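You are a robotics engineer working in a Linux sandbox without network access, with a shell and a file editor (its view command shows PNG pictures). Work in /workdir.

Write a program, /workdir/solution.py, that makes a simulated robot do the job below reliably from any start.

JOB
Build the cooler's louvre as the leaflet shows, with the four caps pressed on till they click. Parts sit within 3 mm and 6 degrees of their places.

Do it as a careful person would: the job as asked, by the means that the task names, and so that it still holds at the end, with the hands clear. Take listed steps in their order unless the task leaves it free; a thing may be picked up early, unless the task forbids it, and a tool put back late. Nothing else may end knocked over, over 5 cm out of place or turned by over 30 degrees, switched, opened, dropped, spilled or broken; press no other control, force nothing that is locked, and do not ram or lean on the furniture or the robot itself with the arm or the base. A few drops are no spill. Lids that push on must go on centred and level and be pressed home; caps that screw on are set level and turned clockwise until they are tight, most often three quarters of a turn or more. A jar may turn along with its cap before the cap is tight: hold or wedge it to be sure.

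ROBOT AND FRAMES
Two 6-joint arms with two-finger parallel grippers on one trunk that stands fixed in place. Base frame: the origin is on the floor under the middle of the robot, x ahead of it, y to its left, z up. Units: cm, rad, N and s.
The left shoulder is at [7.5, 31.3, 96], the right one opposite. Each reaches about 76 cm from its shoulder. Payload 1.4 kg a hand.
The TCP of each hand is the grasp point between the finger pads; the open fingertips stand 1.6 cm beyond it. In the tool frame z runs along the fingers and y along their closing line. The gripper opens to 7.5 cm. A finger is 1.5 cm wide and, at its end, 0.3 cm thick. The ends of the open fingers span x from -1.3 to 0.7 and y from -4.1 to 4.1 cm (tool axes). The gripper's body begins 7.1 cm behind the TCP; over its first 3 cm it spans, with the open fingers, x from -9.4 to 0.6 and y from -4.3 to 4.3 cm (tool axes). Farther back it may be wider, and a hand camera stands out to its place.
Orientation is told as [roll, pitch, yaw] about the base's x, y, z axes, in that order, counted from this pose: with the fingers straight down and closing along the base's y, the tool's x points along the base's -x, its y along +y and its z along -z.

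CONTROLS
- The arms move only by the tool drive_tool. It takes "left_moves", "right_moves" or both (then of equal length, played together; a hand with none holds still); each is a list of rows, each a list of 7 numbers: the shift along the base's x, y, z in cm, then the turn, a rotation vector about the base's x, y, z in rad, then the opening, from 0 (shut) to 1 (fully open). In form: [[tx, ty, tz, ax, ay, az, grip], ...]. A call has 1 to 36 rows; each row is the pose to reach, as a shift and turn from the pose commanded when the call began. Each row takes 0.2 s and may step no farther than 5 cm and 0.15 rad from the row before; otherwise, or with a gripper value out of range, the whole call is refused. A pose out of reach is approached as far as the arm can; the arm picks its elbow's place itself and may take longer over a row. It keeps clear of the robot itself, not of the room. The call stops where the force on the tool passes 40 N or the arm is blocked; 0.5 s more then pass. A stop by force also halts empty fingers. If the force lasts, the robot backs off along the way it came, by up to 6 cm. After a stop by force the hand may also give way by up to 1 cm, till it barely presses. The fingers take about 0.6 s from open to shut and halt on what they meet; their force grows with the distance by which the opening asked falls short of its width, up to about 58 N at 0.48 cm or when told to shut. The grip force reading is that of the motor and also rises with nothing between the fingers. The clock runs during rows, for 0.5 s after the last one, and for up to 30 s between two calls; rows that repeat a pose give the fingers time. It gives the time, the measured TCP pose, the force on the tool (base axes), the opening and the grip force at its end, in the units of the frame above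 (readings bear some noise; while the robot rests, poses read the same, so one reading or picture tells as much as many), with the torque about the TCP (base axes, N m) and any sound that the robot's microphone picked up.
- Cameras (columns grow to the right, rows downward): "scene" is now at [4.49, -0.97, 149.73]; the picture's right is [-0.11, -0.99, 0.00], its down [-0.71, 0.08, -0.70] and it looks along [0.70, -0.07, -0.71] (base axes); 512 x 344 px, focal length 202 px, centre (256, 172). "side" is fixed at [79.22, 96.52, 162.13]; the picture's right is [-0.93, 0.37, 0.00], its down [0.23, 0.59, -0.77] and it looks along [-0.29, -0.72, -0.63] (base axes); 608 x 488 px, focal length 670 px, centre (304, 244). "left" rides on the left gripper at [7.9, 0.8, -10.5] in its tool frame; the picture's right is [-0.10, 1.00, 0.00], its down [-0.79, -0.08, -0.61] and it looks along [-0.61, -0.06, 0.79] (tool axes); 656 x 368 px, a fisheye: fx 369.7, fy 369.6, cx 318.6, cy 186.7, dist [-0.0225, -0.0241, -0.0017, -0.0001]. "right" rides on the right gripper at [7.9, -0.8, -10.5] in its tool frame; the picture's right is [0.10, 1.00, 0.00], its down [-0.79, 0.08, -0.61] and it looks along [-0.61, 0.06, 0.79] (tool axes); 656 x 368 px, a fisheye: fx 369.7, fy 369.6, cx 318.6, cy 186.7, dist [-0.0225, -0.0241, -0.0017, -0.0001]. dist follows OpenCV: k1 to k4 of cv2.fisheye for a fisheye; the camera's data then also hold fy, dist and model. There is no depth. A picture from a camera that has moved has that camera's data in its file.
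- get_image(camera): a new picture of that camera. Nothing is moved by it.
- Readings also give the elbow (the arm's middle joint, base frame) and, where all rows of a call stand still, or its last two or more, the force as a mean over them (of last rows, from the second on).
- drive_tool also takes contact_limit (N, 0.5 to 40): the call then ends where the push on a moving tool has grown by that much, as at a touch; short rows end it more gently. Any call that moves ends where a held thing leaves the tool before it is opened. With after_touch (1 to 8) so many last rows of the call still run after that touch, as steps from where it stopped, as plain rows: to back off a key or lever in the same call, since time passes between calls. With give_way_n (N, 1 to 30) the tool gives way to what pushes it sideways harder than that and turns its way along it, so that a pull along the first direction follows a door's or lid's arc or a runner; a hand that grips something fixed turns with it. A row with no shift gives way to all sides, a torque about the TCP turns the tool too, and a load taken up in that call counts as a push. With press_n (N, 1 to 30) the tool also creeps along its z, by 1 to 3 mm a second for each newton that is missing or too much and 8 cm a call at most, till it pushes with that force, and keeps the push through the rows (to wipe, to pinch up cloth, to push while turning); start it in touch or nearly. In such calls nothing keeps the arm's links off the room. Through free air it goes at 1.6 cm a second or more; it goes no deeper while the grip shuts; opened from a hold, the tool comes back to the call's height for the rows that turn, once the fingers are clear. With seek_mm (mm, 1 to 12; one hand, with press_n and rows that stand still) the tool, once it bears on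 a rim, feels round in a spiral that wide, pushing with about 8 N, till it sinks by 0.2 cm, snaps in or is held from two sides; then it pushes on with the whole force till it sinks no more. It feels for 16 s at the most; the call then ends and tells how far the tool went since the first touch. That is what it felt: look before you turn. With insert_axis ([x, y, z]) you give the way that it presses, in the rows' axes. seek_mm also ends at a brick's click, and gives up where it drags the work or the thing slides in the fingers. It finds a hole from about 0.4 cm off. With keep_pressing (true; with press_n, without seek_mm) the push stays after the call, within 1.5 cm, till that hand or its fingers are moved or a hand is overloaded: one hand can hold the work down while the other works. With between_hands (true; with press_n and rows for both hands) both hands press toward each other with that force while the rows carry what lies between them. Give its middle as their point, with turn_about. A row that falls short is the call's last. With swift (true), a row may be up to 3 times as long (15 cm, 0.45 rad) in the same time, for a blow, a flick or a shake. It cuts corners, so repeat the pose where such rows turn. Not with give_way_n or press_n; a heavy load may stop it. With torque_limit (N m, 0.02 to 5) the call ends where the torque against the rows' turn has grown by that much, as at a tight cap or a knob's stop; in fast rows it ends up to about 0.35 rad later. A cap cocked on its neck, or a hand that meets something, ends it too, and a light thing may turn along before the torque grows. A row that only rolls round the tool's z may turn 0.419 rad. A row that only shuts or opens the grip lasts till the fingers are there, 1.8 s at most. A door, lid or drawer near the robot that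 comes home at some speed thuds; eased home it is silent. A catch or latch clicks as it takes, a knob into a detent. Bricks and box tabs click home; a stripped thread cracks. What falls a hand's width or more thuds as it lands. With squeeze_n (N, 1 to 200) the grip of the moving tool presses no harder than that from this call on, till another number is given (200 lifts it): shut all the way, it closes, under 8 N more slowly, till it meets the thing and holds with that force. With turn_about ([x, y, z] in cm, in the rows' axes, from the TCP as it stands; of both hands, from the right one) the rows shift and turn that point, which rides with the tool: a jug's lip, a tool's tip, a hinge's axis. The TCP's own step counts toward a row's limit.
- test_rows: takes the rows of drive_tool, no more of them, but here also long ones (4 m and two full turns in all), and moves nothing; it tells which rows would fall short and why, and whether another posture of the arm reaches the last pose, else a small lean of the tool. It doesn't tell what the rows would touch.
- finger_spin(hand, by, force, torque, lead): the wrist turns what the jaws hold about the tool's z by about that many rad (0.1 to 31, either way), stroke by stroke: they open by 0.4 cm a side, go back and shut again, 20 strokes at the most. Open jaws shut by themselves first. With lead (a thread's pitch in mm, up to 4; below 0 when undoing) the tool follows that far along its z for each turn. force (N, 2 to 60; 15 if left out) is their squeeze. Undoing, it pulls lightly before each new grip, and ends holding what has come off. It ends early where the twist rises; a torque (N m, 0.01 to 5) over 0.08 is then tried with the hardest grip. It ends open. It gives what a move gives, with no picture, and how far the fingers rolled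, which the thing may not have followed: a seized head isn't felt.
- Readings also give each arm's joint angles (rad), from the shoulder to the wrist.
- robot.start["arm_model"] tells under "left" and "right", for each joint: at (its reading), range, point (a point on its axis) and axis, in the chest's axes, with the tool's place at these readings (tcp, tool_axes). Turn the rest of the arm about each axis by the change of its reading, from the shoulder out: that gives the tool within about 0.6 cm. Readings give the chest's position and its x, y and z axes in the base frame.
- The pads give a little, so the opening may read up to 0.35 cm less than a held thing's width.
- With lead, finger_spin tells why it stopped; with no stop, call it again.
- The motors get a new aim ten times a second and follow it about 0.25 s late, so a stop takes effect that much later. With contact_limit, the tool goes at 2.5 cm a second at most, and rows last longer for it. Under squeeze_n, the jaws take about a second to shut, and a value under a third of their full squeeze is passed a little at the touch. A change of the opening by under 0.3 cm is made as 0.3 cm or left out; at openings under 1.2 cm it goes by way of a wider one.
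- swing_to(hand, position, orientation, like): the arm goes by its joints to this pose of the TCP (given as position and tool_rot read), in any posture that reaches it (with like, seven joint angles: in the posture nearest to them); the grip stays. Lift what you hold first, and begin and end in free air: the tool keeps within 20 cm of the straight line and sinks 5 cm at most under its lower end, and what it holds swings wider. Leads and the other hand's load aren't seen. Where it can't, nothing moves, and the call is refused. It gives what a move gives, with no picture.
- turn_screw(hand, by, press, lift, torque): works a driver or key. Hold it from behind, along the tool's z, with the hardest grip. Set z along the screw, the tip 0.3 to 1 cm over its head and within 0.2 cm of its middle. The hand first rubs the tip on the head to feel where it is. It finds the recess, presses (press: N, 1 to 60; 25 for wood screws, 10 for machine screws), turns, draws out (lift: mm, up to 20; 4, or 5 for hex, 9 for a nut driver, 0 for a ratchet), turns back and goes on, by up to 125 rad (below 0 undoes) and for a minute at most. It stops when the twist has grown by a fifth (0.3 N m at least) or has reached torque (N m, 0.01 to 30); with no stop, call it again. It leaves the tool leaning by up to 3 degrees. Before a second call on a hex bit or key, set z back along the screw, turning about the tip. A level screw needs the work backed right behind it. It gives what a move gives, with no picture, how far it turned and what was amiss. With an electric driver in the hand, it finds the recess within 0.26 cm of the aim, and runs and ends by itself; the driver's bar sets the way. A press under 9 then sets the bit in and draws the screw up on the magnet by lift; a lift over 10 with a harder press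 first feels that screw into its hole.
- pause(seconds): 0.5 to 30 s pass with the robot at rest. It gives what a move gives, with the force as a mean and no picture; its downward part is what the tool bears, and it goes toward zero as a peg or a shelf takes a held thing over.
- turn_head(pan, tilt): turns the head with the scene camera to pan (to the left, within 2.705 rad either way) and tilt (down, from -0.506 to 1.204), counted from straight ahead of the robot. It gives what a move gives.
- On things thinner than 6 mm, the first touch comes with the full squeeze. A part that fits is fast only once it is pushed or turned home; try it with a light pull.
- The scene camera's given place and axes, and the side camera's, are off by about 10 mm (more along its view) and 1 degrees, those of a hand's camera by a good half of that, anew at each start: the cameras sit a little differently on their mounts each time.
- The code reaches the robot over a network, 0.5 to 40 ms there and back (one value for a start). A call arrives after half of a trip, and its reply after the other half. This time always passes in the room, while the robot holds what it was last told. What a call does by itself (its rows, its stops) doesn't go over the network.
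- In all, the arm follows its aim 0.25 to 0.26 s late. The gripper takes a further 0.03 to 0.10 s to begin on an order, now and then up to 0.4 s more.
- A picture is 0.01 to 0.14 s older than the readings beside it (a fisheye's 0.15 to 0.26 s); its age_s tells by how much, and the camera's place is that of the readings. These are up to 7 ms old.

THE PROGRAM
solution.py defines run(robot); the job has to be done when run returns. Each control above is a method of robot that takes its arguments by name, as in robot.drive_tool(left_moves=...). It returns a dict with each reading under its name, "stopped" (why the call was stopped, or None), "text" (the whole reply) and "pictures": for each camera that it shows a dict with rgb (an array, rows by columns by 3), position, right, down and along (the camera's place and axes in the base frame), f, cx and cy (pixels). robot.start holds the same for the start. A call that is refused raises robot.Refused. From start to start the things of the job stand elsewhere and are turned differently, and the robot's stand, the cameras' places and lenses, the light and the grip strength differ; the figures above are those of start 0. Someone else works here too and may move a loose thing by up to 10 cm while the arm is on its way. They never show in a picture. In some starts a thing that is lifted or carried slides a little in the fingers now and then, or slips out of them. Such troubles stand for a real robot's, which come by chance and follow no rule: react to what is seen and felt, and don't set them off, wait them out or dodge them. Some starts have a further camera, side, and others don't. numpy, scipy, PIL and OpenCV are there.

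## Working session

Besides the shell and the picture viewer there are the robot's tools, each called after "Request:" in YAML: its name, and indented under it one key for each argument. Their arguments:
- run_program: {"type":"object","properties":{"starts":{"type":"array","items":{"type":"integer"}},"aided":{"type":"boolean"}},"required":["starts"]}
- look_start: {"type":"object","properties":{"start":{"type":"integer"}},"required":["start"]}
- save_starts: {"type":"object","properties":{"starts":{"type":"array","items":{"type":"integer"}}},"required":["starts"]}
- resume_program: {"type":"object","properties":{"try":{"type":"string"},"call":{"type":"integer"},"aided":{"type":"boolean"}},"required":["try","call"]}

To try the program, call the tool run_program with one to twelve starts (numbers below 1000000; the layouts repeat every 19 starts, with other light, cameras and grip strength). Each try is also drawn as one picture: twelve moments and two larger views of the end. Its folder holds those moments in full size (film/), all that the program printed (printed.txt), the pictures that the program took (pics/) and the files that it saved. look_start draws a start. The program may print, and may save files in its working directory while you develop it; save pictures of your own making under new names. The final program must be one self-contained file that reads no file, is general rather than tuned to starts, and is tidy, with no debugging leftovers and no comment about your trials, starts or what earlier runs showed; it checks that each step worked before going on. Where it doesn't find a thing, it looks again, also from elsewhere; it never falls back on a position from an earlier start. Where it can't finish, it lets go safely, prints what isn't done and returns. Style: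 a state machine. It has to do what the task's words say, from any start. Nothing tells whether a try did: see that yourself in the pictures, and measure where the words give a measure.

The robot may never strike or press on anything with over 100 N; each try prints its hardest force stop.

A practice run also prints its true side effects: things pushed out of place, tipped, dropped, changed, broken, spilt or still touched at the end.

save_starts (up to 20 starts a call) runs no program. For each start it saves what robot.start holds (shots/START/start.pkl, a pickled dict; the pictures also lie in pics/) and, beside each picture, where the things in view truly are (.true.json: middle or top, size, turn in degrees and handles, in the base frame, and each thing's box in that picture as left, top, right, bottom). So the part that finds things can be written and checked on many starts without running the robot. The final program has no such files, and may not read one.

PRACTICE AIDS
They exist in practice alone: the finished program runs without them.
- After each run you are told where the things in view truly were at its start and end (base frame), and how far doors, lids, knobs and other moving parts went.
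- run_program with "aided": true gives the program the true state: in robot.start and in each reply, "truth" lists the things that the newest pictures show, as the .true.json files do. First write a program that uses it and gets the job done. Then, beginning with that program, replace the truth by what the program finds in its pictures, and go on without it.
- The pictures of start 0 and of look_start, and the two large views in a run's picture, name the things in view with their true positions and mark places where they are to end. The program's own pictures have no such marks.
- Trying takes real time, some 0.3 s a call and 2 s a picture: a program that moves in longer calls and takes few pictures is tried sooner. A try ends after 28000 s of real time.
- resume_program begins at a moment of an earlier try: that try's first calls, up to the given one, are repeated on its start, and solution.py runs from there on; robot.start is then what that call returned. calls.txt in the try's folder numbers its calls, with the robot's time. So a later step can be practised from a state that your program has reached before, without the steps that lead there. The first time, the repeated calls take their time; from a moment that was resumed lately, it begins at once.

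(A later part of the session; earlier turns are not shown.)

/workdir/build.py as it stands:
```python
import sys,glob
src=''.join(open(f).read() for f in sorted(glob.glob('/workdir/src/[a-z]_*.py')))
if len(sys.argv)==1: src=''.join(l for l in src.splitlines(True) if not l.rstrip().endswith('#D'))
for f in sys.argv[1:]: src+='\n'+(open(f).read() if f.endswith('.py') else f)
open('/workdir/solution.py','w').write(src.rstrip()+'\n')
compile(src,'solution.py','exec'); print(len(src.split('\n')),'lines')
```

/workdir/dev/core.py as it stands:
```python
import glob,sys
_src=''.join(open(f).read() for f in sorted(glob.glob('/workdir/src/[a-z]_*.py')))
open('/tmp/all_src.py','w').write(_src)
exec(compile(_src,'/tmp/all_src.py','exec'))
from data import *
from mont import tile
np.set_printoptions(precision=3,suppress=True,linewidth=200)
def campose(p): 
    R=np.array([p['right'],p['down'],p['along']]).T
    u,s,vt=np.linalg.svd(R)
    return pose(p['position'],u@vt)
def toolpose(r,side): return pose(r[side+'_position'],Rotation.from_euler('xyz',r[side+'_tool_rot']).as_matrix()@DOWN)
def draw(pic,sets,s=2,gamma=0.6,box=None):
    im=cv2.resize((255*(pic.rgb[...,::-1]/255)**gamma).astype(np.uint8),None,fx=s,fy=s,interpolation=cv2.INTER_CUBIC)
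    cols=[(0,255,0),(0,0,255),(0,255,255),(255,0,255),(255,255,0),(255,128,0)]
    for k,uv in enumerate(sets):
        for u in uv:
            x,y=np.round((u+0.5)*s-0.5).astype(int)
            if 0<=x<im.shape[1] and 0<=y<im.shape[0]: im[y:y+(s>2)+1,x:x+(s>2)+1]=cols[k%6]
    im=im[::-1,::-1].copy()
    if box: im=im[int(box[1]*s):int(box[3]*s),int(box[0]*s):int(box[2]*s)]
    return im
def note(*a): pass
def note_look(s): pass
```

```bash
cd /workdir; cat dev/off.py dev/data.py | head -120; ls runs | tail -60 | tr '\n' ' '; for r in runs/05*; do [ -f $r/jobs.pkl ] && echo -n "$r:$(( ${r##*start} % 19 )) "; done
```

```text
"""offline stand-ins"""
from core import *
class FakeRobot:
    def __init__(s,start): s.start=start
def survey_world(s):
    st=pickle.load(open(f'/workdir/shots/{s}/start.pkl','rb')); W=World(FakeRobot(st)); H=dict(zip(('left','right'),W.hands)); views=[]
    for d in load(survey(s)):
        h=H[d['side']]; h.take(d['read']); views.append(View(h,d['pic']))
    for h in W.hands: h.take(st)
    return W,views
def show(obs,s=1.5,**k):
    ims=[]
    for v in obs.views:
        ims.append(draw(v.picture,[x.pixels(x.outline(obs.fit.sights,1500)[0]) for x in obs.fit.sights if x.used and x.picture is v.picture],s=s,**k))
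    return ims
def run_world(run,upto=None):
    L=calls(run); W=World(FakeRobot(L[0][2])); H=dict(zip(('left','right'),W.hands)); views=[]
    for name,kw,r in L[1:upto]:
        if name=='drive_tool':
            for side,h in H.items():
                if side+'_moves' in kw: h.take(r)
        if name=='get_image': views.append(View(H[kw['camera']],r['pictures'][kw['camera']]))
    for h in W.hands: h.take(L[0][2])
    return W,views
def ready(s):
    import os
    f=f'/tmp/r{s}.pkl'
    if os.path.exists(f): return pickle.load(open(f,'rb'))
    if s>18: W,V=run_world(f'../runs/009_start{s}'); V=V[:4]+V[8:12]
    else: W,V=survey_world(s)
    for h in W.hands: h.calibrate([h.first_view]+[v for v in V if v.hand is h][:2])
    for h in W.hands:
        vs=[v for v in V if v.hand is h]
        for v in vs: v.tool=h.pose_at(v.joints)
        find_frame(W,vs)
    anchor(W,V); anchor(W,V)
    tr=truth(s%19); t=tr['louvre frame'][0]; G=level([*t['centre'][:2],t['foot_top_z'][0]],t['yaw']*DEG)
    if G[:3,0]@W.frame.T[:3,0]<0: G=G@HALF_TURN
    G=G@inv(W.frame.T)
    for v in V: v.picture._responses={}; v.picture._likeness={}
    for h in W.hands: h.first_view=None; h.robot=None; h.reply=None
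    W.frame.kind=None; pickle.dump((W,V,G,tr),open(f,'wb'))
    return W,V,G,tr
def get(s):
    W,V,G,tr=ready(s); W.frame.kind=FRAME; return W,V,G,tr
_CALLS={}
def snapshot(run,n):
    """the world, views and loose things at a look of a run"""
    run=f'/workdir/runs/{run}'
    if run not in _CALLS: _CALLS[run]=calls(run),pickle.load(open(run+'/snaps.pkl','rb'))
    L,S=_CALLS[run]; s=S[n]; W=World(FakeRobot(L[0][2])); H=dict(zip(('left','right'),W.hands)); W.hands[0].model.x=s['model'].copy()
    for h,d in zip(W.hands,s['hands']): h.__dict__.update(d)
    K={k.name:k for k in (FRAME,VANE,LINK_BAR,STRIP,CAP,STAND,REST)}; T=[]
    for name,P,side,grip,known,seated in s['things']:
        t=Thing(K[name],P,Place(K[name],P,True) if seated else None); t.hand=H.get(side); t.grip=grip; T.append(t)
        if t.hand: t.hand.load=t
        if known: W.things.append(t)
    W.frame=W.all(FRAME)[0]
    V=[View(H[side],L[n-len(s['views'])+1+k][2]['pictures'][side]) for k,side in enumerate(s['views'])]
    return W,V,{T[i]:sg for i,sg in s['loose']}
def looks(run): return sorted(pickle.load(open(f'/workdir/runs/{run}/snaps.pkl','rb')))
import pickle,glob,json,cv2,numpy as np
def load(run):
    L=[e for e in pickle.load(open(f'{run}/log.pkl','rb')) if e[0]=='pic']
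    F=[f for f in sorted(glob.glob(f'{run}/pics/*.png')) if not f.split('/')[-1].startswith('000')]
    out=[]
    for e,f in zip(L,F):
        p=dict(e[5]['pictures'][e[1]]); p['rgb']=cv2.imread(f)[...,::-1].copy()
        out.append(dict(side=e[1],pic=p,read=e[6],truth=e[5].get('truth'),file=f,cmd=(e[2],e[3],e[4])))
    return out
def survey(s): return glob.glob(f'/workdir/runs/00[56]_start{s}')[0]
def truth(s):
    th={}
    for f in sorted(glob.glob(f'/workdir/shots/{s}/pics/*.true.json')):
        for t in json.load(open(f))['things']: th[(t['name'],tuple(t['centre']))]=t
    for e in pickle.load(open(f'{survey(s)}/log.pkl','rb')):
        for t in e[5].get('truth') or []: th[(t['name'],tuple(t['centre']))]=t
    names={}
    for (n,c),t in th.items(): names.setdefault(n,[]).append(t)
    return names
def calls(run):
    """[(name, args, reply)], pictures filled in"""
    L=pickle.load(open(f'{run}/log.pkl','rb'))
    F=[f for f in sorted(glob.glob(f'{run}/pics/*.png'),key=lambda f:int(f.split('/')[-1].split('_')[0])) if not f.split('/')[-1].startswith('000')]
    k=0
    for name,kw,r in L:
        for c,p in r.get('pictures',{}).items():
            f=f'{run}/pics/000_{c}.png' if name=='start' else F[k]
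            k+=name!='start'
            p['rgb']=cv2.imread(f)[...,::-1].copy(); p['file']=f
    return L
047_start203 047_start204 047_start205 047_start206 047_start207 047_start208 053_start1014 053_start1035 053_start1040 053_start1050 053_start1063 053_start1079 053_start1093 053_start208 054_start209 054_start210 054_start211 054_start212 054_start213 054_start214 054_start215 054_start216 055_start210 055_start216 056_start1013 056_start1027 056_start1033 056_start1052 056_start210 056_start216 057_start216 058_start217 058_start218 058_start219 058_start220 058_start221 058_start222 058_start223 058_start224 059_start225 059_start226 059_start227 059_start228 059_start229 059_start230 059_start234 059_start235 060_start245 060_start247 060_start248 060_start249 060_start253 060_start254 061_start1027 061_start250 061_start251 061_start252 sol_015.py sol_016.py sol_018.py runs/053_start1014:7 runs/053_start1035:9 runs/053_start1040:14 runs/053_start1050:5 runs/053_start1063:18 runs/053_start1079:15 runs/053_start1093:10 runs/053_start208:18 runs/055_start210:1 runs/055_start216:7 runs/056_start1013:6 runs/056_start1027:1 runs/056_start1033:7 runs/056_start1052:7 runs/056_start210:1 runs/056_start216:7 
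```

```bash
cd /workdir; cat src/i_find.py
```

```text
# ---------------------------------------------------------------- finding things on the table

CELL = 0.4
MAP_X, MAP_Y = np.arange(22, 88, CELL), np.arange(-80, 76, CELL)
FRAME_BLOCK = Shape([box((-13.7, -8.5, 0), (13.7, 8.5, 4.2))], pitch=9)
ROUGH = np.array([0.8, 0.8, 0.25, 0.01, 0.01, 0.04])
ROLLS = {VANE: (0, 60, -60, 90, -90), STRIP: (0, 90), LINK_BAR: (0, 90, -90)}       # how long things lie after a fall


def top_view(views, colour, height, frame=None, shares=None):
    """The pictures' likeness to a colour, or a share of it for each, laid on a level plane,
    and which cells they show (past the frame, if given)."""
    cells = grid(MAP_X, MAP_Y, [height]).reshape(len(MAP_X), len(MAP_Y), 3)
    total, weight = np.zeros((2,) + cells.shape[:2], np.float32)
    for view in views:
        seen = apply(inv(view.camera), cells)
        pixels = view.picture.project(seen)
        shown = (view.free(pixels) & (seen[..., 2] > 1)) * (30 / np.linalg.norm(seen, axis=-1)) ** 3
        if frame:
            eye, points = (apply(inv(frame.T), p) for p in (view.camera[:3, 3], cells.reshape(-1, 3)))
            shown *= ~FRAME_BLOCK.hides(eye, points, 0.0).reshape(shown.shape)
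        total += shown * view.picture.sample(view.picture.likeness(colour) * (shares[view] if shares else 1), pixels)
        weight += shown
    return total / np.maximum(weight, 1e-6), np.float32(weight > 0.03)


def on_map(image, points):
    cells = np.round((points[..., :2] - [MAP_X[0], MAP_Y[0]]) / CELL).astype(int)
    i, j = np.moveaxis(np.clip(cells, 0, np.array(image.shape) - 1), -1, 0)
    return image[i, j]


def mean_under(image, kernel):
    return cv2.filter2D(image, -1, np.float32(kernel / np.abs(kernel).sum()), borderType=cv2.BORDER_CONSTANT)


def peaks(score, size, step, count, least):
    """The best places and turns by score(u, v), a map for a window whose cells lie at (u, v)."""
    steps, yaws = span(size, CELL), np.arange(0, np.pi, step)
    scores = [score(*(grid(steps, steps) @ turn(EZ * yaw)[:2, :2]).T.reshape(2, len(steps), -1)) for yaw in yaws]
    best, which = np.max(scores, 0), np.argmax(scores, 0)
    tops = np.argwhere((best == ndimage.maximum_filter(best, 7)) & (best > least))
    return [(np.array([MAP_X[i], MAP_Y[j]]), yaws[which[i, j]]) for i, j in tops[np.argsort(-best[tuple(tops.T)])[:count]]]


def patches(views, colour, height, half, count, wall=99.0, rim=(1.0, 2.4), step=3 * DEG, within=1):
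    """The likeliest places and turns of a rectangle (half sizes) that stands out from a rim around it."""
    likeness, shown = top_view(views, colour, height)

    def score(u, v):
        out = np.maximum(np.abs(u) - half[0], np.abs(v) - half[1])
        apart = np.maximum(out, -out - wall)
        inner, outer = (mean_under(likeness * shown, mask) * (1 + slack) / (mean_under(shown, mask) + slack)
                        for mask, slack in ((1.0 * (apart <= 0), 0.5), (1.0 * (apart > rim[0]) * (apart < rim[1]), 0.05)))
        return (inner - outer) * within

    return peaks(score, np.hypot(*half) + rim[1], step, count, 0.15)


class Bench:
    """Maps of the table top: how far each cell lies within its edge, and how high the leaflet stands there."""

    def __init__(self, world, views):
        def largest(mask):
            labels = ndimage.label(mask)[0]
            return labels == np.argmax(np.bincount(labels.ravel(), minlength=2)[1:]) + 1

        def rounded(mask, operation, size):
            disc = cv2.getStructuringElement(cv2.MORPH_ELLIPSE, (int(size / CELL) | 1,) * 2)
            return cv2.morphologyEx(np.uint8(mask), operation, disc) > 0

        self.away = world.frame.T[:3, 1] * np.sign(world.frame.T[0, 1])
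        wood = np.prod(top_view(views, "wood", world.table), 0)
        white = np.prod(top_view(views, "white", world.table, world.frame), 0)
        cells = grid(MAP_X, MAP_Y, [world.table]).reshape(len(MAP_X), len(MAP_Y), 3)
        along, across, _ = np.moveaxis(apply(inv(world.frame.T), cells), -1, 0)
        behind = (across * np.sign(world.frame.T[0, 1]) > 10) & (np.abs(along) < 45)
        card = largest(rounded(rounded(white > 0.5, cv2.MORPH_CLOSE, 3) & behind, cv2.MORPH_OPEN, 5))
        card = rounded(card, cv2.MORPH_CLOSE, 15)
        self.leaflet = (ndimage.distance_transform_edt(~card) - ndimage.distance_transform_edt(card)) * CELL
        jig = (np.abs(along) < 16) & (np.abs(across - 2 * np.sign(world.frame.T[0, 1])) < 13)
        top = rounded(rounded(wood > 0.4, cv2.MORPH_OPEN, 1.5) | jig | card, cv2.MORPH_CLOSE, 7)
        self.inside = ndimage.distance_transform_edt(largest(ndimage.binary_fill_holes(top))) * CELL

    def off_leaflet(self, points, table):
        """About the distance of points from the leaflet, which leans away from its foot."""
        return on_map(self.leaflet, points - 0.3 * (points[..., 2:] - table) * self.away)


def best_views(world, views, kind, T, count):
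    """The views that show most of a thing there, and largest."""
    def worth(view):
        seen = apply(inv(view.camera) @ T, kind.skin)
        free = view.free(view.picture.project(seen)) & (seen[:, 2] > 1)
        for thing in world.things:
            if thing.kind.shape and thing.kind is not kind and free.any():
                free[free] = ~Sight(view.picture, thing.kind.shape, inv(view.camera) @ thing.T).hides(seen[free])
        return free.mean() ** 2 / np.linalg.norm(seen.mean(0))

    worths = np.array([worth(view) for view in views])
    return [views[n] for n in np.argsort(-worths)[:count] if worths[n] > 0.3 * worths.max()]


def match(view, kind, members, guess, sigma, tries):
    """Fits a rigid group of things of one kind to a picture; gives the fit and the group's pose."""
    hidden = view.gripper()

    def scene(x):
        T = inv(view.camera) @ guess @ nudge(x)
        return [Sight(view.picture, kind.shape, T @ member) for member in members] + hidden

    fit = Fit(scene, 2 * sigma, home_in(scene, np.zeros(6), sigma, tries), reaches=(8, 6, 5, 4, 3, 2, 2, 1.5))
    return fit, guess @ nudge(fit.x)


def find_frame(world, views):
    """Looks in one hand's pictures for the frame, where both arms reach, and sets that arm's model by it."""
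    height = world.table if world.frame else TABLE_GUESS
    sigma = np.array([1.2, 1.2, 1.0, 0.04, 0.04, 0.04])
    within = cdist(grid(MAP_X, MAP_Y), [base[:2] for base in BASES.values()]).max(1).reshape(len(MAP_X), -1) < 85
    for place, yaw in patches(views, "grey", height + 2.5, (13.4, 8.6), 6, wall=2.6, rim=(1.2, 3.0), within=within):
        guess = level([*place, height + BOARD], yaw)
        for view in best_views(world, views, FRAME, guess, 2):
            fit, T = match(view, FRAME, [np.eye(4)], guess, sigma, 20000)
            note("  frame", view.hand.side, place, T[:3, 3], T[2, 2], fit.count[0], fit.quality)  #D
            if fit.count[0] < 300 or fit.quality < 0.58:
                continue
            if world.frame is None:
                world.frame = Thing(FRAME, level(T[:3, 3], wrap(yaw_of(T) + np.pi / 2, np.pi) - np.pi / 2))
                world.things.append(world.frame)
            if T[:3, 0] @ world.frame.T[:3, 0] < 0:
                T = T @ HALF_TURN
            view.hand.model.learn(view.hand.side, view.joints, world.frame.T @ inv(T) @ view.tool, np.zeros((6, 6)))
            return True
    return False


def anchor(world, views):
    """Sets each picture's place by the frame where it shows, else by the arm's model."""
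    for view in views:
        view.tool = view.hand.pose_at(view.joints)
        seen = Observation(world, [view], {})
        seen.adopt()
        view.tool = seen.tool(view)


def find_stand(world, views, slots, old=None):
    """The pose of the stand, near the old one if given, by the vanes at those places along it; None if it is not seen."""
    members = [pose(x * EX) for x in slots]
    middle, half = np.mean(slots), np.ptp(slots) / 2 + 1.4
    white = np.prod(top_view(views, "cream", world.table + 3.2), 0)
    cells, heading = grid(MAP_X, MAP_Y, [world.table]), yaw_of(old.T) if old else 0.0
    within = (world.bench.leaflet.ravel() > 3) & (FRAME.distance(apply(inv(world.frame.T), cells)) > 3)
    if old:
        within &= np.linalg.norm(cells - apply(old.T, middle * EX), axis=1) < 13

    def stripes(u, v):
        window = (np.abs(u) < half) * (np.abs(v) < 6.6)
        waves = (mean_under(white, window * f(2 * np.pi * u / 2.8)) for f in (np.cos, np.sin))
        return np.hypot(*waves) * within.reshape(white.shape)

    def fitted(view, guess, scale):
        fit, T = match(view, VANE, members, guess, scale * np.array([1.0, 0.8, 0.25, 0.01, 0.01, 0.05]), int(3000 * scale))
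        return fit.match.sum() / len(slots) * (fit.count.sum() > 80 * len(slots)), T

    best, found = 0.55, None
    for place, yaw in peaks(stripes, np.hypot(half, 6.6), 3 * DEG, 5, 0.02):
        guess = world.resting(VANE, place, heading + wrap(yaw - heading, np.pi)) @ pose(-middle * EX)
        for view in best_views(world, views, STAND, guess, 2):
            quality, T = fitted(view, guess, 1.0)
            while quality > 0.35:
                beside = max((fitted(view, T @ pose(s * 2.8 * EX), 0.15) for s in SIDES), key=lambda pair: pair[0])
                if beside[0] <= quality:
                    break
                quality, T = beside
            note("  stand", T[:2, 3], quality)  #D
            if quality > best:
                best, found = quality + 0.05, world.resting(STAND, T[:3, 3], yaw_of(T))
    return found


def guesses(world, views, kind):
    """Poses at which a missing thing of a kind may lie."""
    within = (world.bench.inside > 0.8) & (world.bench.leaflet > -0.5)
    if kind is VANE:
        racks = [stand.T @ pose(VANE.foot * EZ) for stand in world.all(STAND)] + [world.frame.T @ pose(HANG * EZ)]
        return [rack @ pose(x * EX) for rack in racks for x in SLOTS]
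    if kind is CAP:
        places = [p for view in views for p in patches([view], "black", world.table + 0.8, (0.7, 0.7), 12, step=4, within=within)]
    else:
        places = patches(views, kind.colour, world.table + kind.foot + 1.0, (kind.hull[-1, 0], 0.9), 6, within=within)
    return [world.resting(kind, place, yaw) for place, yaw in places]


def strays(world, views, kind):
    """Cells of the room over the table, and how much of a kind's colour shows in each: near where such a thing
    was lost, in no broad sheet, and most where no known thing accounts for it."""
    shares = {view: (1 + view.beside([Sight(view.picture, kind.shape, inv(view.camera) @ t.T) for t in world.all(kind)], 0.3))
              * (1 - view.picture.likeness("grey")) / 2 for view in views}
    heights = world.table + np.arange(-0.2, 8.5, CELL)
    cells = grid(MAP_X, MAP_Y, heights)
    layers = [np.prod(top_view(views, kind.colour, height, shares=shares), 0) for height in heights]
    values = np.stack([ndimage.white_tophat(layer, int(6 / CELL)) for layer in layers], -1).ravel()
    values *= cdist(cells[:, :2], [thing.T[:2, 3] for thing in world.lost if thing.kind is kind]).min(1) < 14 + kind.hull.max()
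    values *= (cells[:, 2] > world.table) * (on_map(world.bench.inside, cells) > 1)
    values *= world.bench.off_leaflet(cells, world.table) > 1.5
    for thing in world.things:
        values[values > 0.1] *= thing.kind.distance(apply(inv(thing.T), cells[values > 0.1])) > 0
    return cells, values


def fallen_guesses(world, views, kind):
    """Poses of a thing that may lie anyhow: chance ones, bettered step by step till they lie in its colour."""
    cells, values = strays(world, views, kind)
    volume = values.reshape(len(MAP_X), len(MAP_Y), -1)
    lying = pose(rot=turn(np.cross(kind.axis, EX) * np.pi / 2)) @ pose(-kind.shape.core.mean(0))
    random, found = np.random.default_rng(0), []

    def placed(x):
        return poses(x[:, :3], about(2, x[:, 3]) @ about(1, x[:, 4]) @ about(0, roll * DEG)) @ lying

    def score(x):
        places = (apply(placed(x), kind.shape.core) - cells[0]) / CELL
        return ndimage.map_coordinates(volume, places.T, order=1).mean(0) - 0.1 * np.abs(x[:, 4])

    for roll in ROLLS[kind] * bool((values > 0.25).any()):
        x = np.c_[random.choice(cells[values > 0.25], 20000), random.uniform(1, 1 + np.pi, 20000), np.zeros(20000)]
        scores = score(x)
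        for scale in np.geomspace(1, 0.1, 60):
            trial = x + scale * np.array([1, 1, 1, 0.15, 0.15]) * random.standard_normal(x.shape)
            x, scores = np.where((score(trial) > scores)[:, None], trial, x), np.maximum(score(trial), scores)
            best = np.argsort(-scores)[:max(len(x) * 4 // 5, 500)]
            x, scores = x[best], scores[best]
        firsts = ~np.tril(cdist(x[:, :2], x[:, :2]) < 3, -1).any(1) & (scores > 0.15)
        note("  fallen", kind.name, roll, x[firsts][:3], scores[firsts][:3])  #D
        found += list(placed(x[firsts][:3]))
    return found


def fit_fallen(world, views, kind, guess):
    """How plainly the pictures show a thing that lies about as guessed, and that thing."""
    thing = Thing(kind, guess)
    seen = Observation(world, views, {thing: TUMBLED + np.r_[0.3 * kind.axis, 0.1 * kind.axis]}, anchored=False, wide=0.4)
    T = seen.pose(thing)
    height = apply(T, kind.shape.corners)[:, 2].min() - world.table
    thing.T, thing.fallen = shifted(T, max(-height, 0) * EZ), abs(T[2, 2]) < 0.997 or height > kind.foot + 0.4
    note("  fit", kind.name, T[:3, 3], T[2, :3], seen.seen(thing), seen.colour(thing))  #D
    canted = 0 if kind is VANE else np.abs(T[2, 1:3]).min()
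    return (seen.seen(thing)[0] - 0.8 * canted ** 2) * (seen.shows(thing) and plausible(world, thing, room=0.1)), thing


def find_loose(world, views, kind, count):
    """Up to count things of a kind that are not yet known, the plainest first."""
    found, tried = {}, []
    for guess in guesses(world, views, kind):
        thing = Thing(kind, guess)
        if any(np.linalg.norm(guess - T) < 0.8 for T in tried) or not plausible(world, thing):
            continue
        tried.append(guess)
        chosen = best_views(world, views, kind, guess, 3 if kind is CAP else 2)
        if len(chosen) < (2 if kind is CAP else 1):
            continue
        seen = Observation(world, chosen, {thing: ASKEW if kind is VANE else ROUGH}, anchored=False, wide=0.4)
        thing.T = slid(guess, seen.pose(thing))
        quality, points = seen.seen(thing)
        thing.misses = sum(t.kind is kind and gap(t.T, thing.T) < 1.5 for t in world.lost)
        thing.fallen = kind is CAP and any(t.kind is CAP for t in world.lost)
        plainness = quality + 0.3 * seen.colour(thing) - 0.15 * thing.misses
        note("  try", kind.name, guess[:3, 3], guess[2, 2], seen.pose(thing)[:3, 3], quality, points, plainness) if world.lost else 0  #D
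        astray = kind is VANE and abs((inv(guess) @ thing.T)[0, 3]) > 0.8
        if seen.shows(thing) and points > 80 and plainness > 0.6 and not astray:
            found[thing] = plainness
            tried.append(thing.T)
            thing.note = f"q{quality:.2f}/{points} c{seen.colour(thing):.2f}"  #D
    kept = []
    for thing in sorted(found, key=found.get, reverse=True):
        kept += [thing] * plausible(world, thing, kept)
    return kept[:count]


def rings(sizes, count):
    """Points on circles round the z axis, each given by its height and radius."""
    return np.vstack([Shape.circle(z * EZ, EZ, radius, np.arange(count) * 2 * np.pi / count)[0] for z, radius in sizes])


CAP_RIMS = rings([(0, 0.8), (1.43, 0.8), (1.6, 0.63)], 36)
CAP_ENDS = {s: rings(grid([0.8 + s * 0.8], [0.15, 0.3, 0.4]), 16) for s in SIDES}
# How a cap may lie in the place of an upright one: upright, on its head, or on its side.
CAP_STANCES = [pose(0.8 * EZ, about(2, yaw * DEG) @ about(1, tilt * DEG)) @ pose(-0.8 * EZ)
               for yaw, tilt in [(0, 0), (0, 180), *grid(range(0, 360, 6), [90])]]


def cap_likeness(view, T):
    """How well a close picture shows a cap near that pose: by its outline, which is bevelled at the top,
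    and by its ends, of which the top is plain and the foot has a bore."""
    picture, T = view.picture, inv(view.camera) @ T
    corners = picture.project(apply(T, CAP_RIMS))
    corners = corners[ConvexHull(corners).vertices]
    way = np.cumsum(np.linalg.norm(corners - np.roll(corners, 1, 0), axis=1))
    line = np.array([np.interp(np.arange(80) / 80, way / way[-1], column, period=1) for column in corners.T]).T
    outward, shift = unit((np.roll(line, -1, 0) - np.roll(line, 1, 0))[:, ::-1] * [1, -1]), np.zeros(2)
    for steps in (span(9, 1.0), span(1, 0.25)):
        shifts = shift + grid(steps, steps)
        light = np.array([picture.sample(picture.light, line + shifts[:, None] + k * outward).mean(-1) for k in (-1, 1, 3)])
        contrast = ((light[1] - light[0]) / (light.max(0) + 50)).mean(1)
        shift = shifts[np.argmax(contrast)]
    facing = -T[:3, 2] @ unit(T[:3, 3])
    end = picture.sample(picture.tone, picture.project(apply(T, CAP_ENDS[1 if facing > 0 else -1])) + shift)
    return contrast.max() + 0.08 * facing * (abs(facing) > 0.45) * (0.5 - ramp(end.mean(-1).std(), 0.04, 0.09))


def plausible(world, thing, others=(), room=0.45):
    """Whether a thing would be within the arms' range and in nothing else; a fallen one may lean on other sorts."""
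    middle = thing.kind.hull.mean(0)
    if min(np.linalg.norm(thing.T[:2, 3] - base[:2]) for base in BASES.values()) > 80:
        return False
    spine = apply(thing.T, middle * np.array([[1, 1, 1], [1, 1, 1.8]]))
    return all(other.kind.distance(apply(inv(other.T), spine)).min() > room
               for other in (*world.things, *others) if other.kind is thing.kind or not (thing.fallen or other.kind is REST))
```

```bash
cd /workdir; cmp solution.py keep/sol_final3.py && echo same; diff -rq src keep/src_058; python3 build.py dev/rec.py; cat dev/core.py; head -40 dev/t100.py
```

```text
same
2756 lines
import glob,sys
_src=''.join(open(f).read() for f in sorted(glob.glob('/workdir/src/[a-z]_*.py')))
open('/tmp/all_src.py','w').write(_src)
exec(compile(_src,'/tmp/all_src.py','exec'))
from data import *
from mont import tile
np.set_printoptions(precision=3,suppress=True,linewidth=200)
def campose(p): 
    R=np.array([p['right'],p['down'],p['along']]).T
    u,s,vt=np.linalg.svd(R)
    return pose(p['position'],u@vt)
def toolpose(r,side): return pose(r[side+'_position'],Rotation.from_euler('xyz',r[side+'_tool_rot']).as_matrix()@DOWN)
def draw(pic,sets,s=2,gamma=0.6,box=None):
    im=cv2.resize((255*(pic.rgb[...,::-1]/255)**gamma).astype(np.uint8),None,fx=s,fy=s,interpolation=cv2.INTER_CUBIC)
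    cols=[(0,255,0),(0,0,255),(0,255,255),(255,0,255),(255,255,0),(255,128,0)]
    for k,uv in enumerate(sets):
        for u in uv:
            x,y=np.round((u+0.5)*s-0.5).astype(int)
            if 0<=x<im.shape[1] and 0<=y<im.shape[0]: im[y:y+(s>2)+1,x:x+(s>2)+1]=cols[k%6]
    im=im[::-1,::-1].copy()
    if box: im=im[int(box[1]*s):int(box[3]*s),int(box[0]*s):int(box[2]*s)]
    return im
def note(*a): pass
def note_look(s): pass
from t99 import *
import dry
gains=[(1.35,1,.7),(.72,1,1.35),(.85,1.15,.85),(1.2,.9,1.2),(1.05,1.05,.7),(.7,1.05,1.05)]
real=dry.calls
for run,g in eval(sys.argv[1]):
    def tinted(path):
        L=real(path)
        for n,kw,r in L[:20]:
            for p in r.get('pictures',{}).values():
                if 'rgb' in p: p['rgb']=np.uint8(np.clip(p['rgb']*np.array(gains[g]),0,255))
        return L
    dry.calls=tinted; print(gains[g],end=' '); one(run)
```

Request:
run_program:
  starts: [251]

```text
start 251: the program ran to its end; ended at 1636 s after 642 calls; force stops 0; side effects: none; picture: runs/062_start251/film.png
truly, at the start (base frame, cm): vane middle [54.0, 42.9, 76.4], turned -96.0 degrees; vane middle [53.7, 40.1, 76.4], turned -96.0 degrees; vane middle [53.4, 37.3, 76.4], turned -96.0 degrees; vane middle [53.1, 34.6, 76.4], turned -96.0 degrees; vane middle [52.8, 31.8, 76.4], turned -96.0 degrees; vane middle [52.5, 29.0, 76.4], turned -96.0 degrees; vane middle [52.2, 26.2, 76.4], turned -96.0 degrees; vane middle [51.9, 23.4, 76.4], turned -96.0 degrees; link bar middle [38.7, -22.0, 76.2], turned 67.0 degrees; keeper strip middle [47.8, -30.5, 75.8], turned -86.0 degrees; keeper strip middle [53.2, -30.1, 75.8], turned -86.0 degrees; press cap middle [66.8, 0.3, 74.9], turned 141.0 degrees;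 press cap middle [54.7, -13.0, 74.9], turned 155.0 degrees; press cap middle [37.7, -8.9, 74.9], turned 115.0 degrees; press cap middle [62.6, -30.5, 74.9], turned 71.0 degrees; strip rest middle [50.5, -30.3, 74.7], turned -86.0 degrees
truly, at the end (base frame, cm): vane middle [54.0, 13.6, 77.2], turned -93.0 degrees; vane middle [53.9, 10.8, 77.2], turned -93.0 degrees; vane middle [53.8, 8.0, 77.2], turned -93.0 degrees; vane middle [53.6, 5.2, 77.2], turned -93.0 degrees; vane middle [53.5, 2.4, 77.2], turned -93.0 degrees; vane middle [53.4, -0.4, 77.2], turned -93.0 degrees; vane middle [53.2, -3.2, 77.2], turned -93.0 degrees; vane middle [53.1, -6.0, 77.2], turned -93.0 degrees; link bar middle [53.5, 3.9, 78.6], turned 87.0 degrees; keeper strip middle [46.1, 4.2, 79.2], turned 88.0 degrees; keeper strip middle [61.1, 3.5, 79.2], turned -93.0 degrees; press cap middle [46.6, 16.4, 80.5], turned -171.0 degrees; press cap middle [45.6, -8.0, 80.5], turned 103.0 degrees; press cap middle [61.6, 15.7, 80.5], turned 157.0 degrees; press cap middle [60.5, -8.7, 80.5], turned 88.0 degrees; strip rest middle [50.5, -30.3, 74.7], turned -86.0 degrees
A step failed: the cap does not show under the hand.
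A step failed: the cap is not where it was.
A step failed: the cap slipped out of the fingers.
A step failed: the cap slipped out of the fingers.
The louvre is built.
```

```bash
cd /workdir; cp keep/sol_final3.py solution.py; grep -l "jobs.pkl" dev/*.py; cat dev/dry2.py | head -60; grep -n "MOVE" runs/062_start251/notes.txt | cut -c1-160; cat src/e_kin.py; cat src/f_parts.py
```

```text
dev/dry.py
dev/rec.py
dev/t57.py
from dry import *
for a in sys.argv[1:]:
    W=surveyed(a) if 'start' in a else layout(a); t0=time.time(); J=job(W); J.strokes=0; out=[]
    for t in W.things: t.misses=0
    import core
    def sw(world,move,s): s.cap.T=shifted(s.cap.T,s.length*s.lane[:3,0]); out.append(f'~{s.cost:.1f}/{s.length}')
    core.sweep=sw
    for k in range(30):
        if J.choose()!=J.take: break
        m=J.move; out.append(f"{m.thing.kind.name[0]}{m.hand.side[0].upper()}{m.cost:.1f}"+(f"/{m.grip.lean}" if m.grip.lean else '')+('' if m.place.seat else f"({m.thing.T[0,3]:.0f},{m.thing.T[1,3]:.0f})>"))
        if m.sweeps:
            m.thing.hand=m.hand; m.thing.grip=inv(m.grip.T)
            while J.sweep()==J.sweep: pass
            m.thing.hand=None
        m.thing.T=m.place.T; m.thing.place=m.place
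    print(a,len(W.all(CAP)),*out,'LEFT',len(J.empty_seats()),round(time.time()-t0),flush=True)
16:[18] MOVE cap left 3.15 lean 0 tilt 48.00 [65.2  -2.63] [38.  8.] False
39:[45] MOVE vane left 0.75 lean 0 tilt 30.00 [51.97 21.67] [51.25 -7.81] True
63:[74] MOVE vane left 0.53 lean 0 tilt 25.00 [52.48 24.36] [51.58 -5.02] True
87:[99] MOVE vane left 0.48 lean 0 tilt 25.00 [52.99 27.11] [51.91 -2.24] True
111:[123] MOVE vane left 0.48 lean 0 tilt 25.00 [53.41 29.86] [52.24  0.54] True
135:[146] MOVE vane left 0.48 lean 0 tilt 25.00 [53.98 32.62] [52.57  3.32] True
159:[172] MOVE vane left 0.48 lean 0 tilt 25.00 [54.54 35.43] [52.9  6.1] True
183:[198] MOVE vane left 0.48 lean 0 tilt 25.00 [55.03 38.06] [53.23  8.88] True
207:[223] MOVE vane left 0.49 lean 0 tilt 25.00 [55.44 40.67] [53.56 11.66] True
231:[247] MOVE link bar right 1.86 lean 0 tilt 40.00 [ 35.67 -22.69] [52.41  1.93] True
263:[292] MOVE keeper strip right 5.60 lean -35 tilt 16.27 [ 49.41 -31.87] [59.85  1.04] True
286:[318] MOVE keeper strip right 2.31 lean 0 tilt 30.00 [ 44.04 -31.9 ] [44.96  2.81] True
313:[353] MOVE cap left 0.87 lean 0 tilt 30.00 [35.59 -9.61] [61.29 13.16] True
341:[389] MOVE cap left 0.56 lean 0 tilt 20.00 [38.13  8.04] [46.39 14.92] True
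348:[394] MOVE cap left 0.72 lean 0 tilt 25.00 [38.13  8.04] [46.39 14.92] True
385:[419] MOVE cap left 1.20 lean 0 tilt 25.00 [35.99 17.31] [36.5  0. ] False
424:[448] MOVE cap right 1.09 lean 0 tilt 20.00 [37.95 10.04] [ 39.5 -18. ] False
462:[477] MOVE cap right 1.09 lean 0 tilt 20.00 [ 38.25 -16.52] [ 39.5 -18. ] False
496:[512] MOVE cap right 4.07 lean 0 tilt -45.00 [ 40.67 -18.24] [ 35.   -12.05] False
530:[547] MOVE cap left 0.72 lean 0 tilt 25.00 [ 34.93 -11.72] [46.39 14.92] True
557:[578] MOVE cap right 1.06 lean 0 tilt 35.00 [ 58.92 -32.99] [ 58.42 -11.07] True
587:[611] MOVE cap right 1.50 lean 0 tilt 30.00 [ 52.27 -14.97] [43.52 -9.31] True
# ---------------------------------------------------------------- kinematics of an arm

BASES = {"left": np.array([6.0, 30.0, 96.0]), "right": np.array([6.0, -30.0, 96.0])}
SHOULDER, UPPER, FORE, LINK = 2.0, 26.4, np.hypot(24.5, 6.0), 7.4
WRIST_TO_TCP = np.array([4.4, 0.0, 16.63])
# Joints: heading, shoulder, elbow (0 is straight), wrist pitch, wrist yaw, roll.
LOWEST = np.array([-2.5, -1.536, 0.0, -1.296, -1.536, -2.059])
HIGHEST = np.array([2.5, 2.059, 2.8, 1.776, 1.536, 2.059])
CAMERA_SWING = 0.57                     # how far the wrist's yaw may swing the camera toward the arm


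def about(axis, angles):
    """Rotations about a coordinate axis, one for each angle."""
    i, j = (axis + 1) % 3, (axis + 2) % 3
    rot = np.zeros(np.shape(angles) + (3, 3))
    rot[..., axis, axis] = 1
    rot[..., i, i] = rot[..., j, j] = np.cos(angles)
    rot[..., j, i] = np.sin(angles)
    rot[..., i, j] = -rot[..., j, i]
    return rot


def poses(positions, rots):
    T = np.zeros(np.shape(rots)[:-2] + (4, 4))
    T[..., :3, :3], T[..., :3, 3], T[..., 3, 3] = rots, positions, 1
    return T


def skeleton(side, joints):
    """The places of shoulder, elbow and the two wrist joints."""
    slopes = np.cumsum(joints[..., 1:4], -1)
    lengths = np.array([UPPER, FORE, LINK])
    out, up = (np.insert(np.cumsum(lengths * f(slopes), -1), 0, 0, -1) for f in (np.sin, np.cos))
    heading = joints[..., :1]
    return BASES[side] + np.stack([(out + SHOULDER) * np.cos(heading), (out + SHOULDER) * np.sin(heading), up], -1)


def forward(side, joints):
    q = np.moveaxis(joints, -1, 0)
    rots = about(2, q[0]) @ about(1, q[1] + q[2] + q[3] - np.pi) @ about(0, q[4]) @ about(2, q[5]) @ DOWN
    return poses(skeleton(side, joints)[..., 3, :] + rots @ WRIST_TO_TCP, rots)


def inverse(side, T, bend=0.0):
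    """The joints for tool poses, with at least that bend of the elbow, and the arm's reach to spare in cm."""
    wrist = T[..., :3, 3] - T[..., :3, :3] @ WRIST_TO_TCP - BASES[side]
    heading = np.arctan2(wrist[..., 1], wrist[..., 0])
    M = about(2, -heading) @ T[..., :3, :3] @ DOWN
    pitch = np.arctan2(M[..., 0, 2], M[..., 2, 2])
    out = np.hypot(wrist[..., 0], wrist[..., 1]) - SHOULDER + LINK * np.sin(pitch)
    up = wrist[..., 2] + LINK * np.cos(pitch)
    distance = np.hypot(out, up)
    elbow = np.arccos(np.clip((distance ** 2 - UPPER ** 2 - FORE ** 2) / (2 * UPPER * FORE), -1, np.cos(bend)))
    shoulder = np.arctan2(out, up) - np.arctan2(FORE * np.sin(elbow), UPPER + FORE * np.cos(elbow))
    joints = np.stack([heading, shoulder, elbow, pitch + np.pi - shoulder - elbow,
                       -np.arcsin(np.clip(M[..., 1, 2], -1, 1)), np.arctan2(M[..., 1, 0], M[..., 1, 1])], -1)
    return joints, UPPER + FORE - distance


def jacobian(side, joints):
    """Shift (cm) and turn of the tool in the base's axes per radian of each joint, a row a joint."""
    T = forward(side, joints)
    return np.array([change(T, moved) / 1e-5 for moved in forward(side, joints + 1e-5 * np.eye(6))])


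# ---------------------------------------------------------------- the parts (cm, each from the middle of its foot)

SIDES = (1, -1)
SLOTS = (np.arange(8) - 3.5) * 2.8      # the vanes' places along the frame
RAIL, RAIL_TOP = 7.5, 3.9               # the rails' middle lines, across the frame, and their height
POST, POST_TOP = 12.2, 6.1              # the posts' places along the rails, and their height
PIN = 2.6                               # the height of a vane's pins over its foot
HANG = 0.75                             # the height of a seated vane's foot in the frame
BOARD = 0.6                             # the jig's board under the frame
BOARD_CORNER = np.array([15.0, 9.8, 0.0])
TABLE_GUESS = 74.0                      # where the search for the frame begins
HALF_TURN = level((0, 0, 0), np.pi)


class Kind:
    """A sort of thing: shape and colour for pictures, boxes to keep clear of, and its foot's height at rest."""

    def __init__(self, name, shape, colour, boxes, foot):
        self.name, self.shape, self.colour, self.foot = name, shape, colour, foot
        boxes = np.sort(np.array(boxes, float), axis=1)
        self.middles, self.halves = boxes.mean(1), (boxes[:, 1] - boxes[:, 0]) / 2
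        self.hull = box(boxes[:, 0].min(0), boxes[:, 1].max(0))
        self.axis = np.eye(3)[np.argmax(self.hull[-1] - self.hull[0])]
        self.sight_points = grid(*(a + (b - a) * np.array([0, 0.04, 0.15, 0.5, 0.85, 0.96, 1] if b - a > 6 else [0, 1])
                                   for a, b in zip(*self.hull[[0, -1]])))
        self.skin = np.vstack([grid(*(np.linspace(a, b, int((b - a) / 2.5) + 2) for a, b in zip(*ends)))
                               for ends in boxes])

    def distance(self, points):
        out = np.abs(points[:, None] - self.middles) - self.halves
        return (np.linalg.norm(np.maximum(out, 0), axis=2) + np.minimum(out.max(2), 0)).min(1)


def frame_kind():
    blocks, rods = [], []
    boxes = [(-BOARD_CORNER - BOARD * EZ, BOARD_CORNER)]
    for s in SIDES:
        blocks.append(box((-13.4, s * 6.8, 0), (13.4, s * 8.2, 3.1)))
        for a, b in zip(np.r_[-13.4, SLOTS + 0.31], np.r_[SLOTS - 0.31, 13.4]):
            first = [(a, RAIL_TOP)] if a == -13.4 else [(a, RAIL_TOP - 0.2), (a + 0.2, RAIL_TOP)]
            last = [(b, RAIL_TOP)] if b == 13.4 else [(b, RAIL_TOP - 0.2), (b - 0.2, RAIL_TOP)]
            blocks.append(prism([(a, 3.1), (b, 3.1)] + first + last, 1, s * 6.8, s * 8.2))
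        blocks.append(box((s * 12.4, -6.8, 0), (s * 13.4, 6.8, 3.5)))
        rods += [((t * POST, s * RAIL, RAIL_TOP), (t * POST, s * RAIL, POST_TOP - 0.12), 0.275) for t in SIDES]
        boxes += [((-13.4, s * 6.8, 0), (13.4, s * 8.2, RAIL_TOP)), ((s * 12.4, -8.2, 0), (s * 13.4, 8.2, 3.5)),
                  ((-15.0, s * 8.2, 0), (15.0, s * 9.8, 1.1)), ((s * 13.4, -9.8, 0), (s * 15.0, 9.8, 1.1))]
        boxes += [((t * POST - 0.3, s * RAIL - 0.3, 0), (t * POST + 0.3, s * RAIL + 0.3, POST_TOP)) for t in SIDES]
    return Kind("frame", Shape(blocks, rods, pitch=0.25), "grey", boxes, BOARD)


def vane_kind():
    blocks = [box((-0.15, -6.62, 0), (0.15, 6.62, 1.8))]
    blocks += [prism([(s * 0.7, 1.8), (s * 6.62, 1.8), (s * 6.62, 3.4), (s * 0.9, 3.4), (s * 0.7, 3.2)], 0, -0.15, 0.15)
               for s in SIDES]
    rods = [((0, s * 6.62, PIN), (0, s * 8.1, PIN), 0.27) for s in SIDES]
    boxes = [((-0.15, -6.6, 0), (0.15, 6.6, 3.4)), ((-0.25, -8.1, 2.35), (0.25, 8.1, 2.85))]
    return Kind("vane", Shape(blocks, rods, pitch=0.15), "cream", boxes, 0.6)


def link_kind():
    body, knob = ((-10.8, -0.6, 0), (10.8, 0.6, 2.0)), ((-0.95, -0.55, 2.0), (0.95, 0.55, 4.2))
    blocks = [box((-10.8, -0.6, 0.8), body[1]), box(*knob)]
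    blocks += [box((a, -0.6, 0), (b, 0.6, 0.8)) for a, b in zip(np.r_[-10.8, SLOTS + 0.2], np.r_[SLOTS - 0.2, 10.8])]
    return Kind("link bar", Shape(blocks), "orange", [body, knob], 0.0)


def strip_kind():
    body = (-13.0, -0.7, 0), (13.0, 0.7, 1.0)
    shape = Shape([box((-12.985, -0.685, 0.015), (12.985, 0.685, 0.985))],
                  rings=[((s * POST, 0, 1.0), EZ, 0.32) for s in SIDES], pitch=0.12)
    shape.core = grid(span(12, 1.0), [0.0], [0.5])
    return Kind("keeper strip", shape, "blue", [body], 1.2)


FRAME, VANE, LINK_BAR, STRIP = frame_kind(), vane_kind(), link_kind(), strip_kind()
CAP = Kind("cap", Shape([], [((0, 0, 0), (0, 0, 1.43), 0.8)], pitch=0.1), "black",
           [((-0.75, -0.75, 0), (0.75, 0.75, 1.6))], 0.0)
LOUVRE = Kind("louvre", None, None, [((-13.4, -8.2, 0), (13.4, 8.2, 5.2))], BOARD)
STAND = Kind("vane stand", None, None, [((-11.5, -5.0, 0), (11.5, 5.0, 1.5))], 0.0)
REST = Kind("strip rest", None, None,
            [((s * 6.5, -4.5, 0), (s * 7.5, 4.5, 1.2)) for s in SIDES] + [((-7, -0.5, 0), (7, 0.5, 1.2))], 0.0)
TRUNK = Kind("robot's trunk", None, None, [((-20, -60, 60), (16.2, 60, 86.4)), ((-6, -6, 86), (6, 6, 150))] +
             [((0, s * 23.7, 86), (12.4, s * 36.3, 98.2)) for s in SIDES], 0.0)


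# ---------------------------------------------------------------- the gripper (tool axes)

FULL = 7.5                              # the widest opening
# A finger's cross-sections: z, how far it reaches back along x, and its thickness.
FINGER = np.array([(1.6, -0.6, 0.15), (1.3, -1.3, 0.2), (-1.04, -2.94, 0.62), (-5.13, -5.8, 2.32), (-6.0, -6.4, 2.32)])
FRONT = 0.68
FINGER_END = np.array([(FRONT, 0, 1.6), (-0.6, 0, 1.6), (-1.3, 0, 1.3)])
CAMERA = np.array([8.4, 0.0, -12.6])    # the middle of its housing
FINGER_SHAPES = [Shape([np.vstack([box((back, 0, z), (FRONT, s * thick, z)) for z, back, thick in sections])
                        for sections in (FINGER[:3], FINGER[2:])], pitch=9) for s in SIDES]
CARRIAGE_SHAPE = Shape([box((-9.4, -6.2, -9.0), (0.75, 6.2, -5.9))], pitch=9)
BODY_SHAPE = Shape([], [((-4.4, 0, -8.0), (-4.4, 0, -22.0), 4.2), ((0, 0, -12.0), (9.0, 0, -10.5), 1.3)], pitch=9)


def finger_edges(width):
    """The edges of the fingers that their own camera sees plainly."""
    lines = [((FRONT, 0.2, 1.28), (FRONT, 0.58, -0.83), 16), ((FRONT, 0.72, -1.286), (FRONT, 2.066, -4.516), 24),
             ((FRONT, 0.045, 1.6), (FRONT, 0.1, 1.6), 2)]
    if width > 3:
        lines.append(((-1.7, 0.006, 0.76), (-4.783, 0.048, -3.72), 24))
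    return Wire([((a + EY * width / 2) * [1, s, 1], (b + EY * width / 2) * [1, s, 1], n)
                 for a, b, n in lines for s in SIDES])
```

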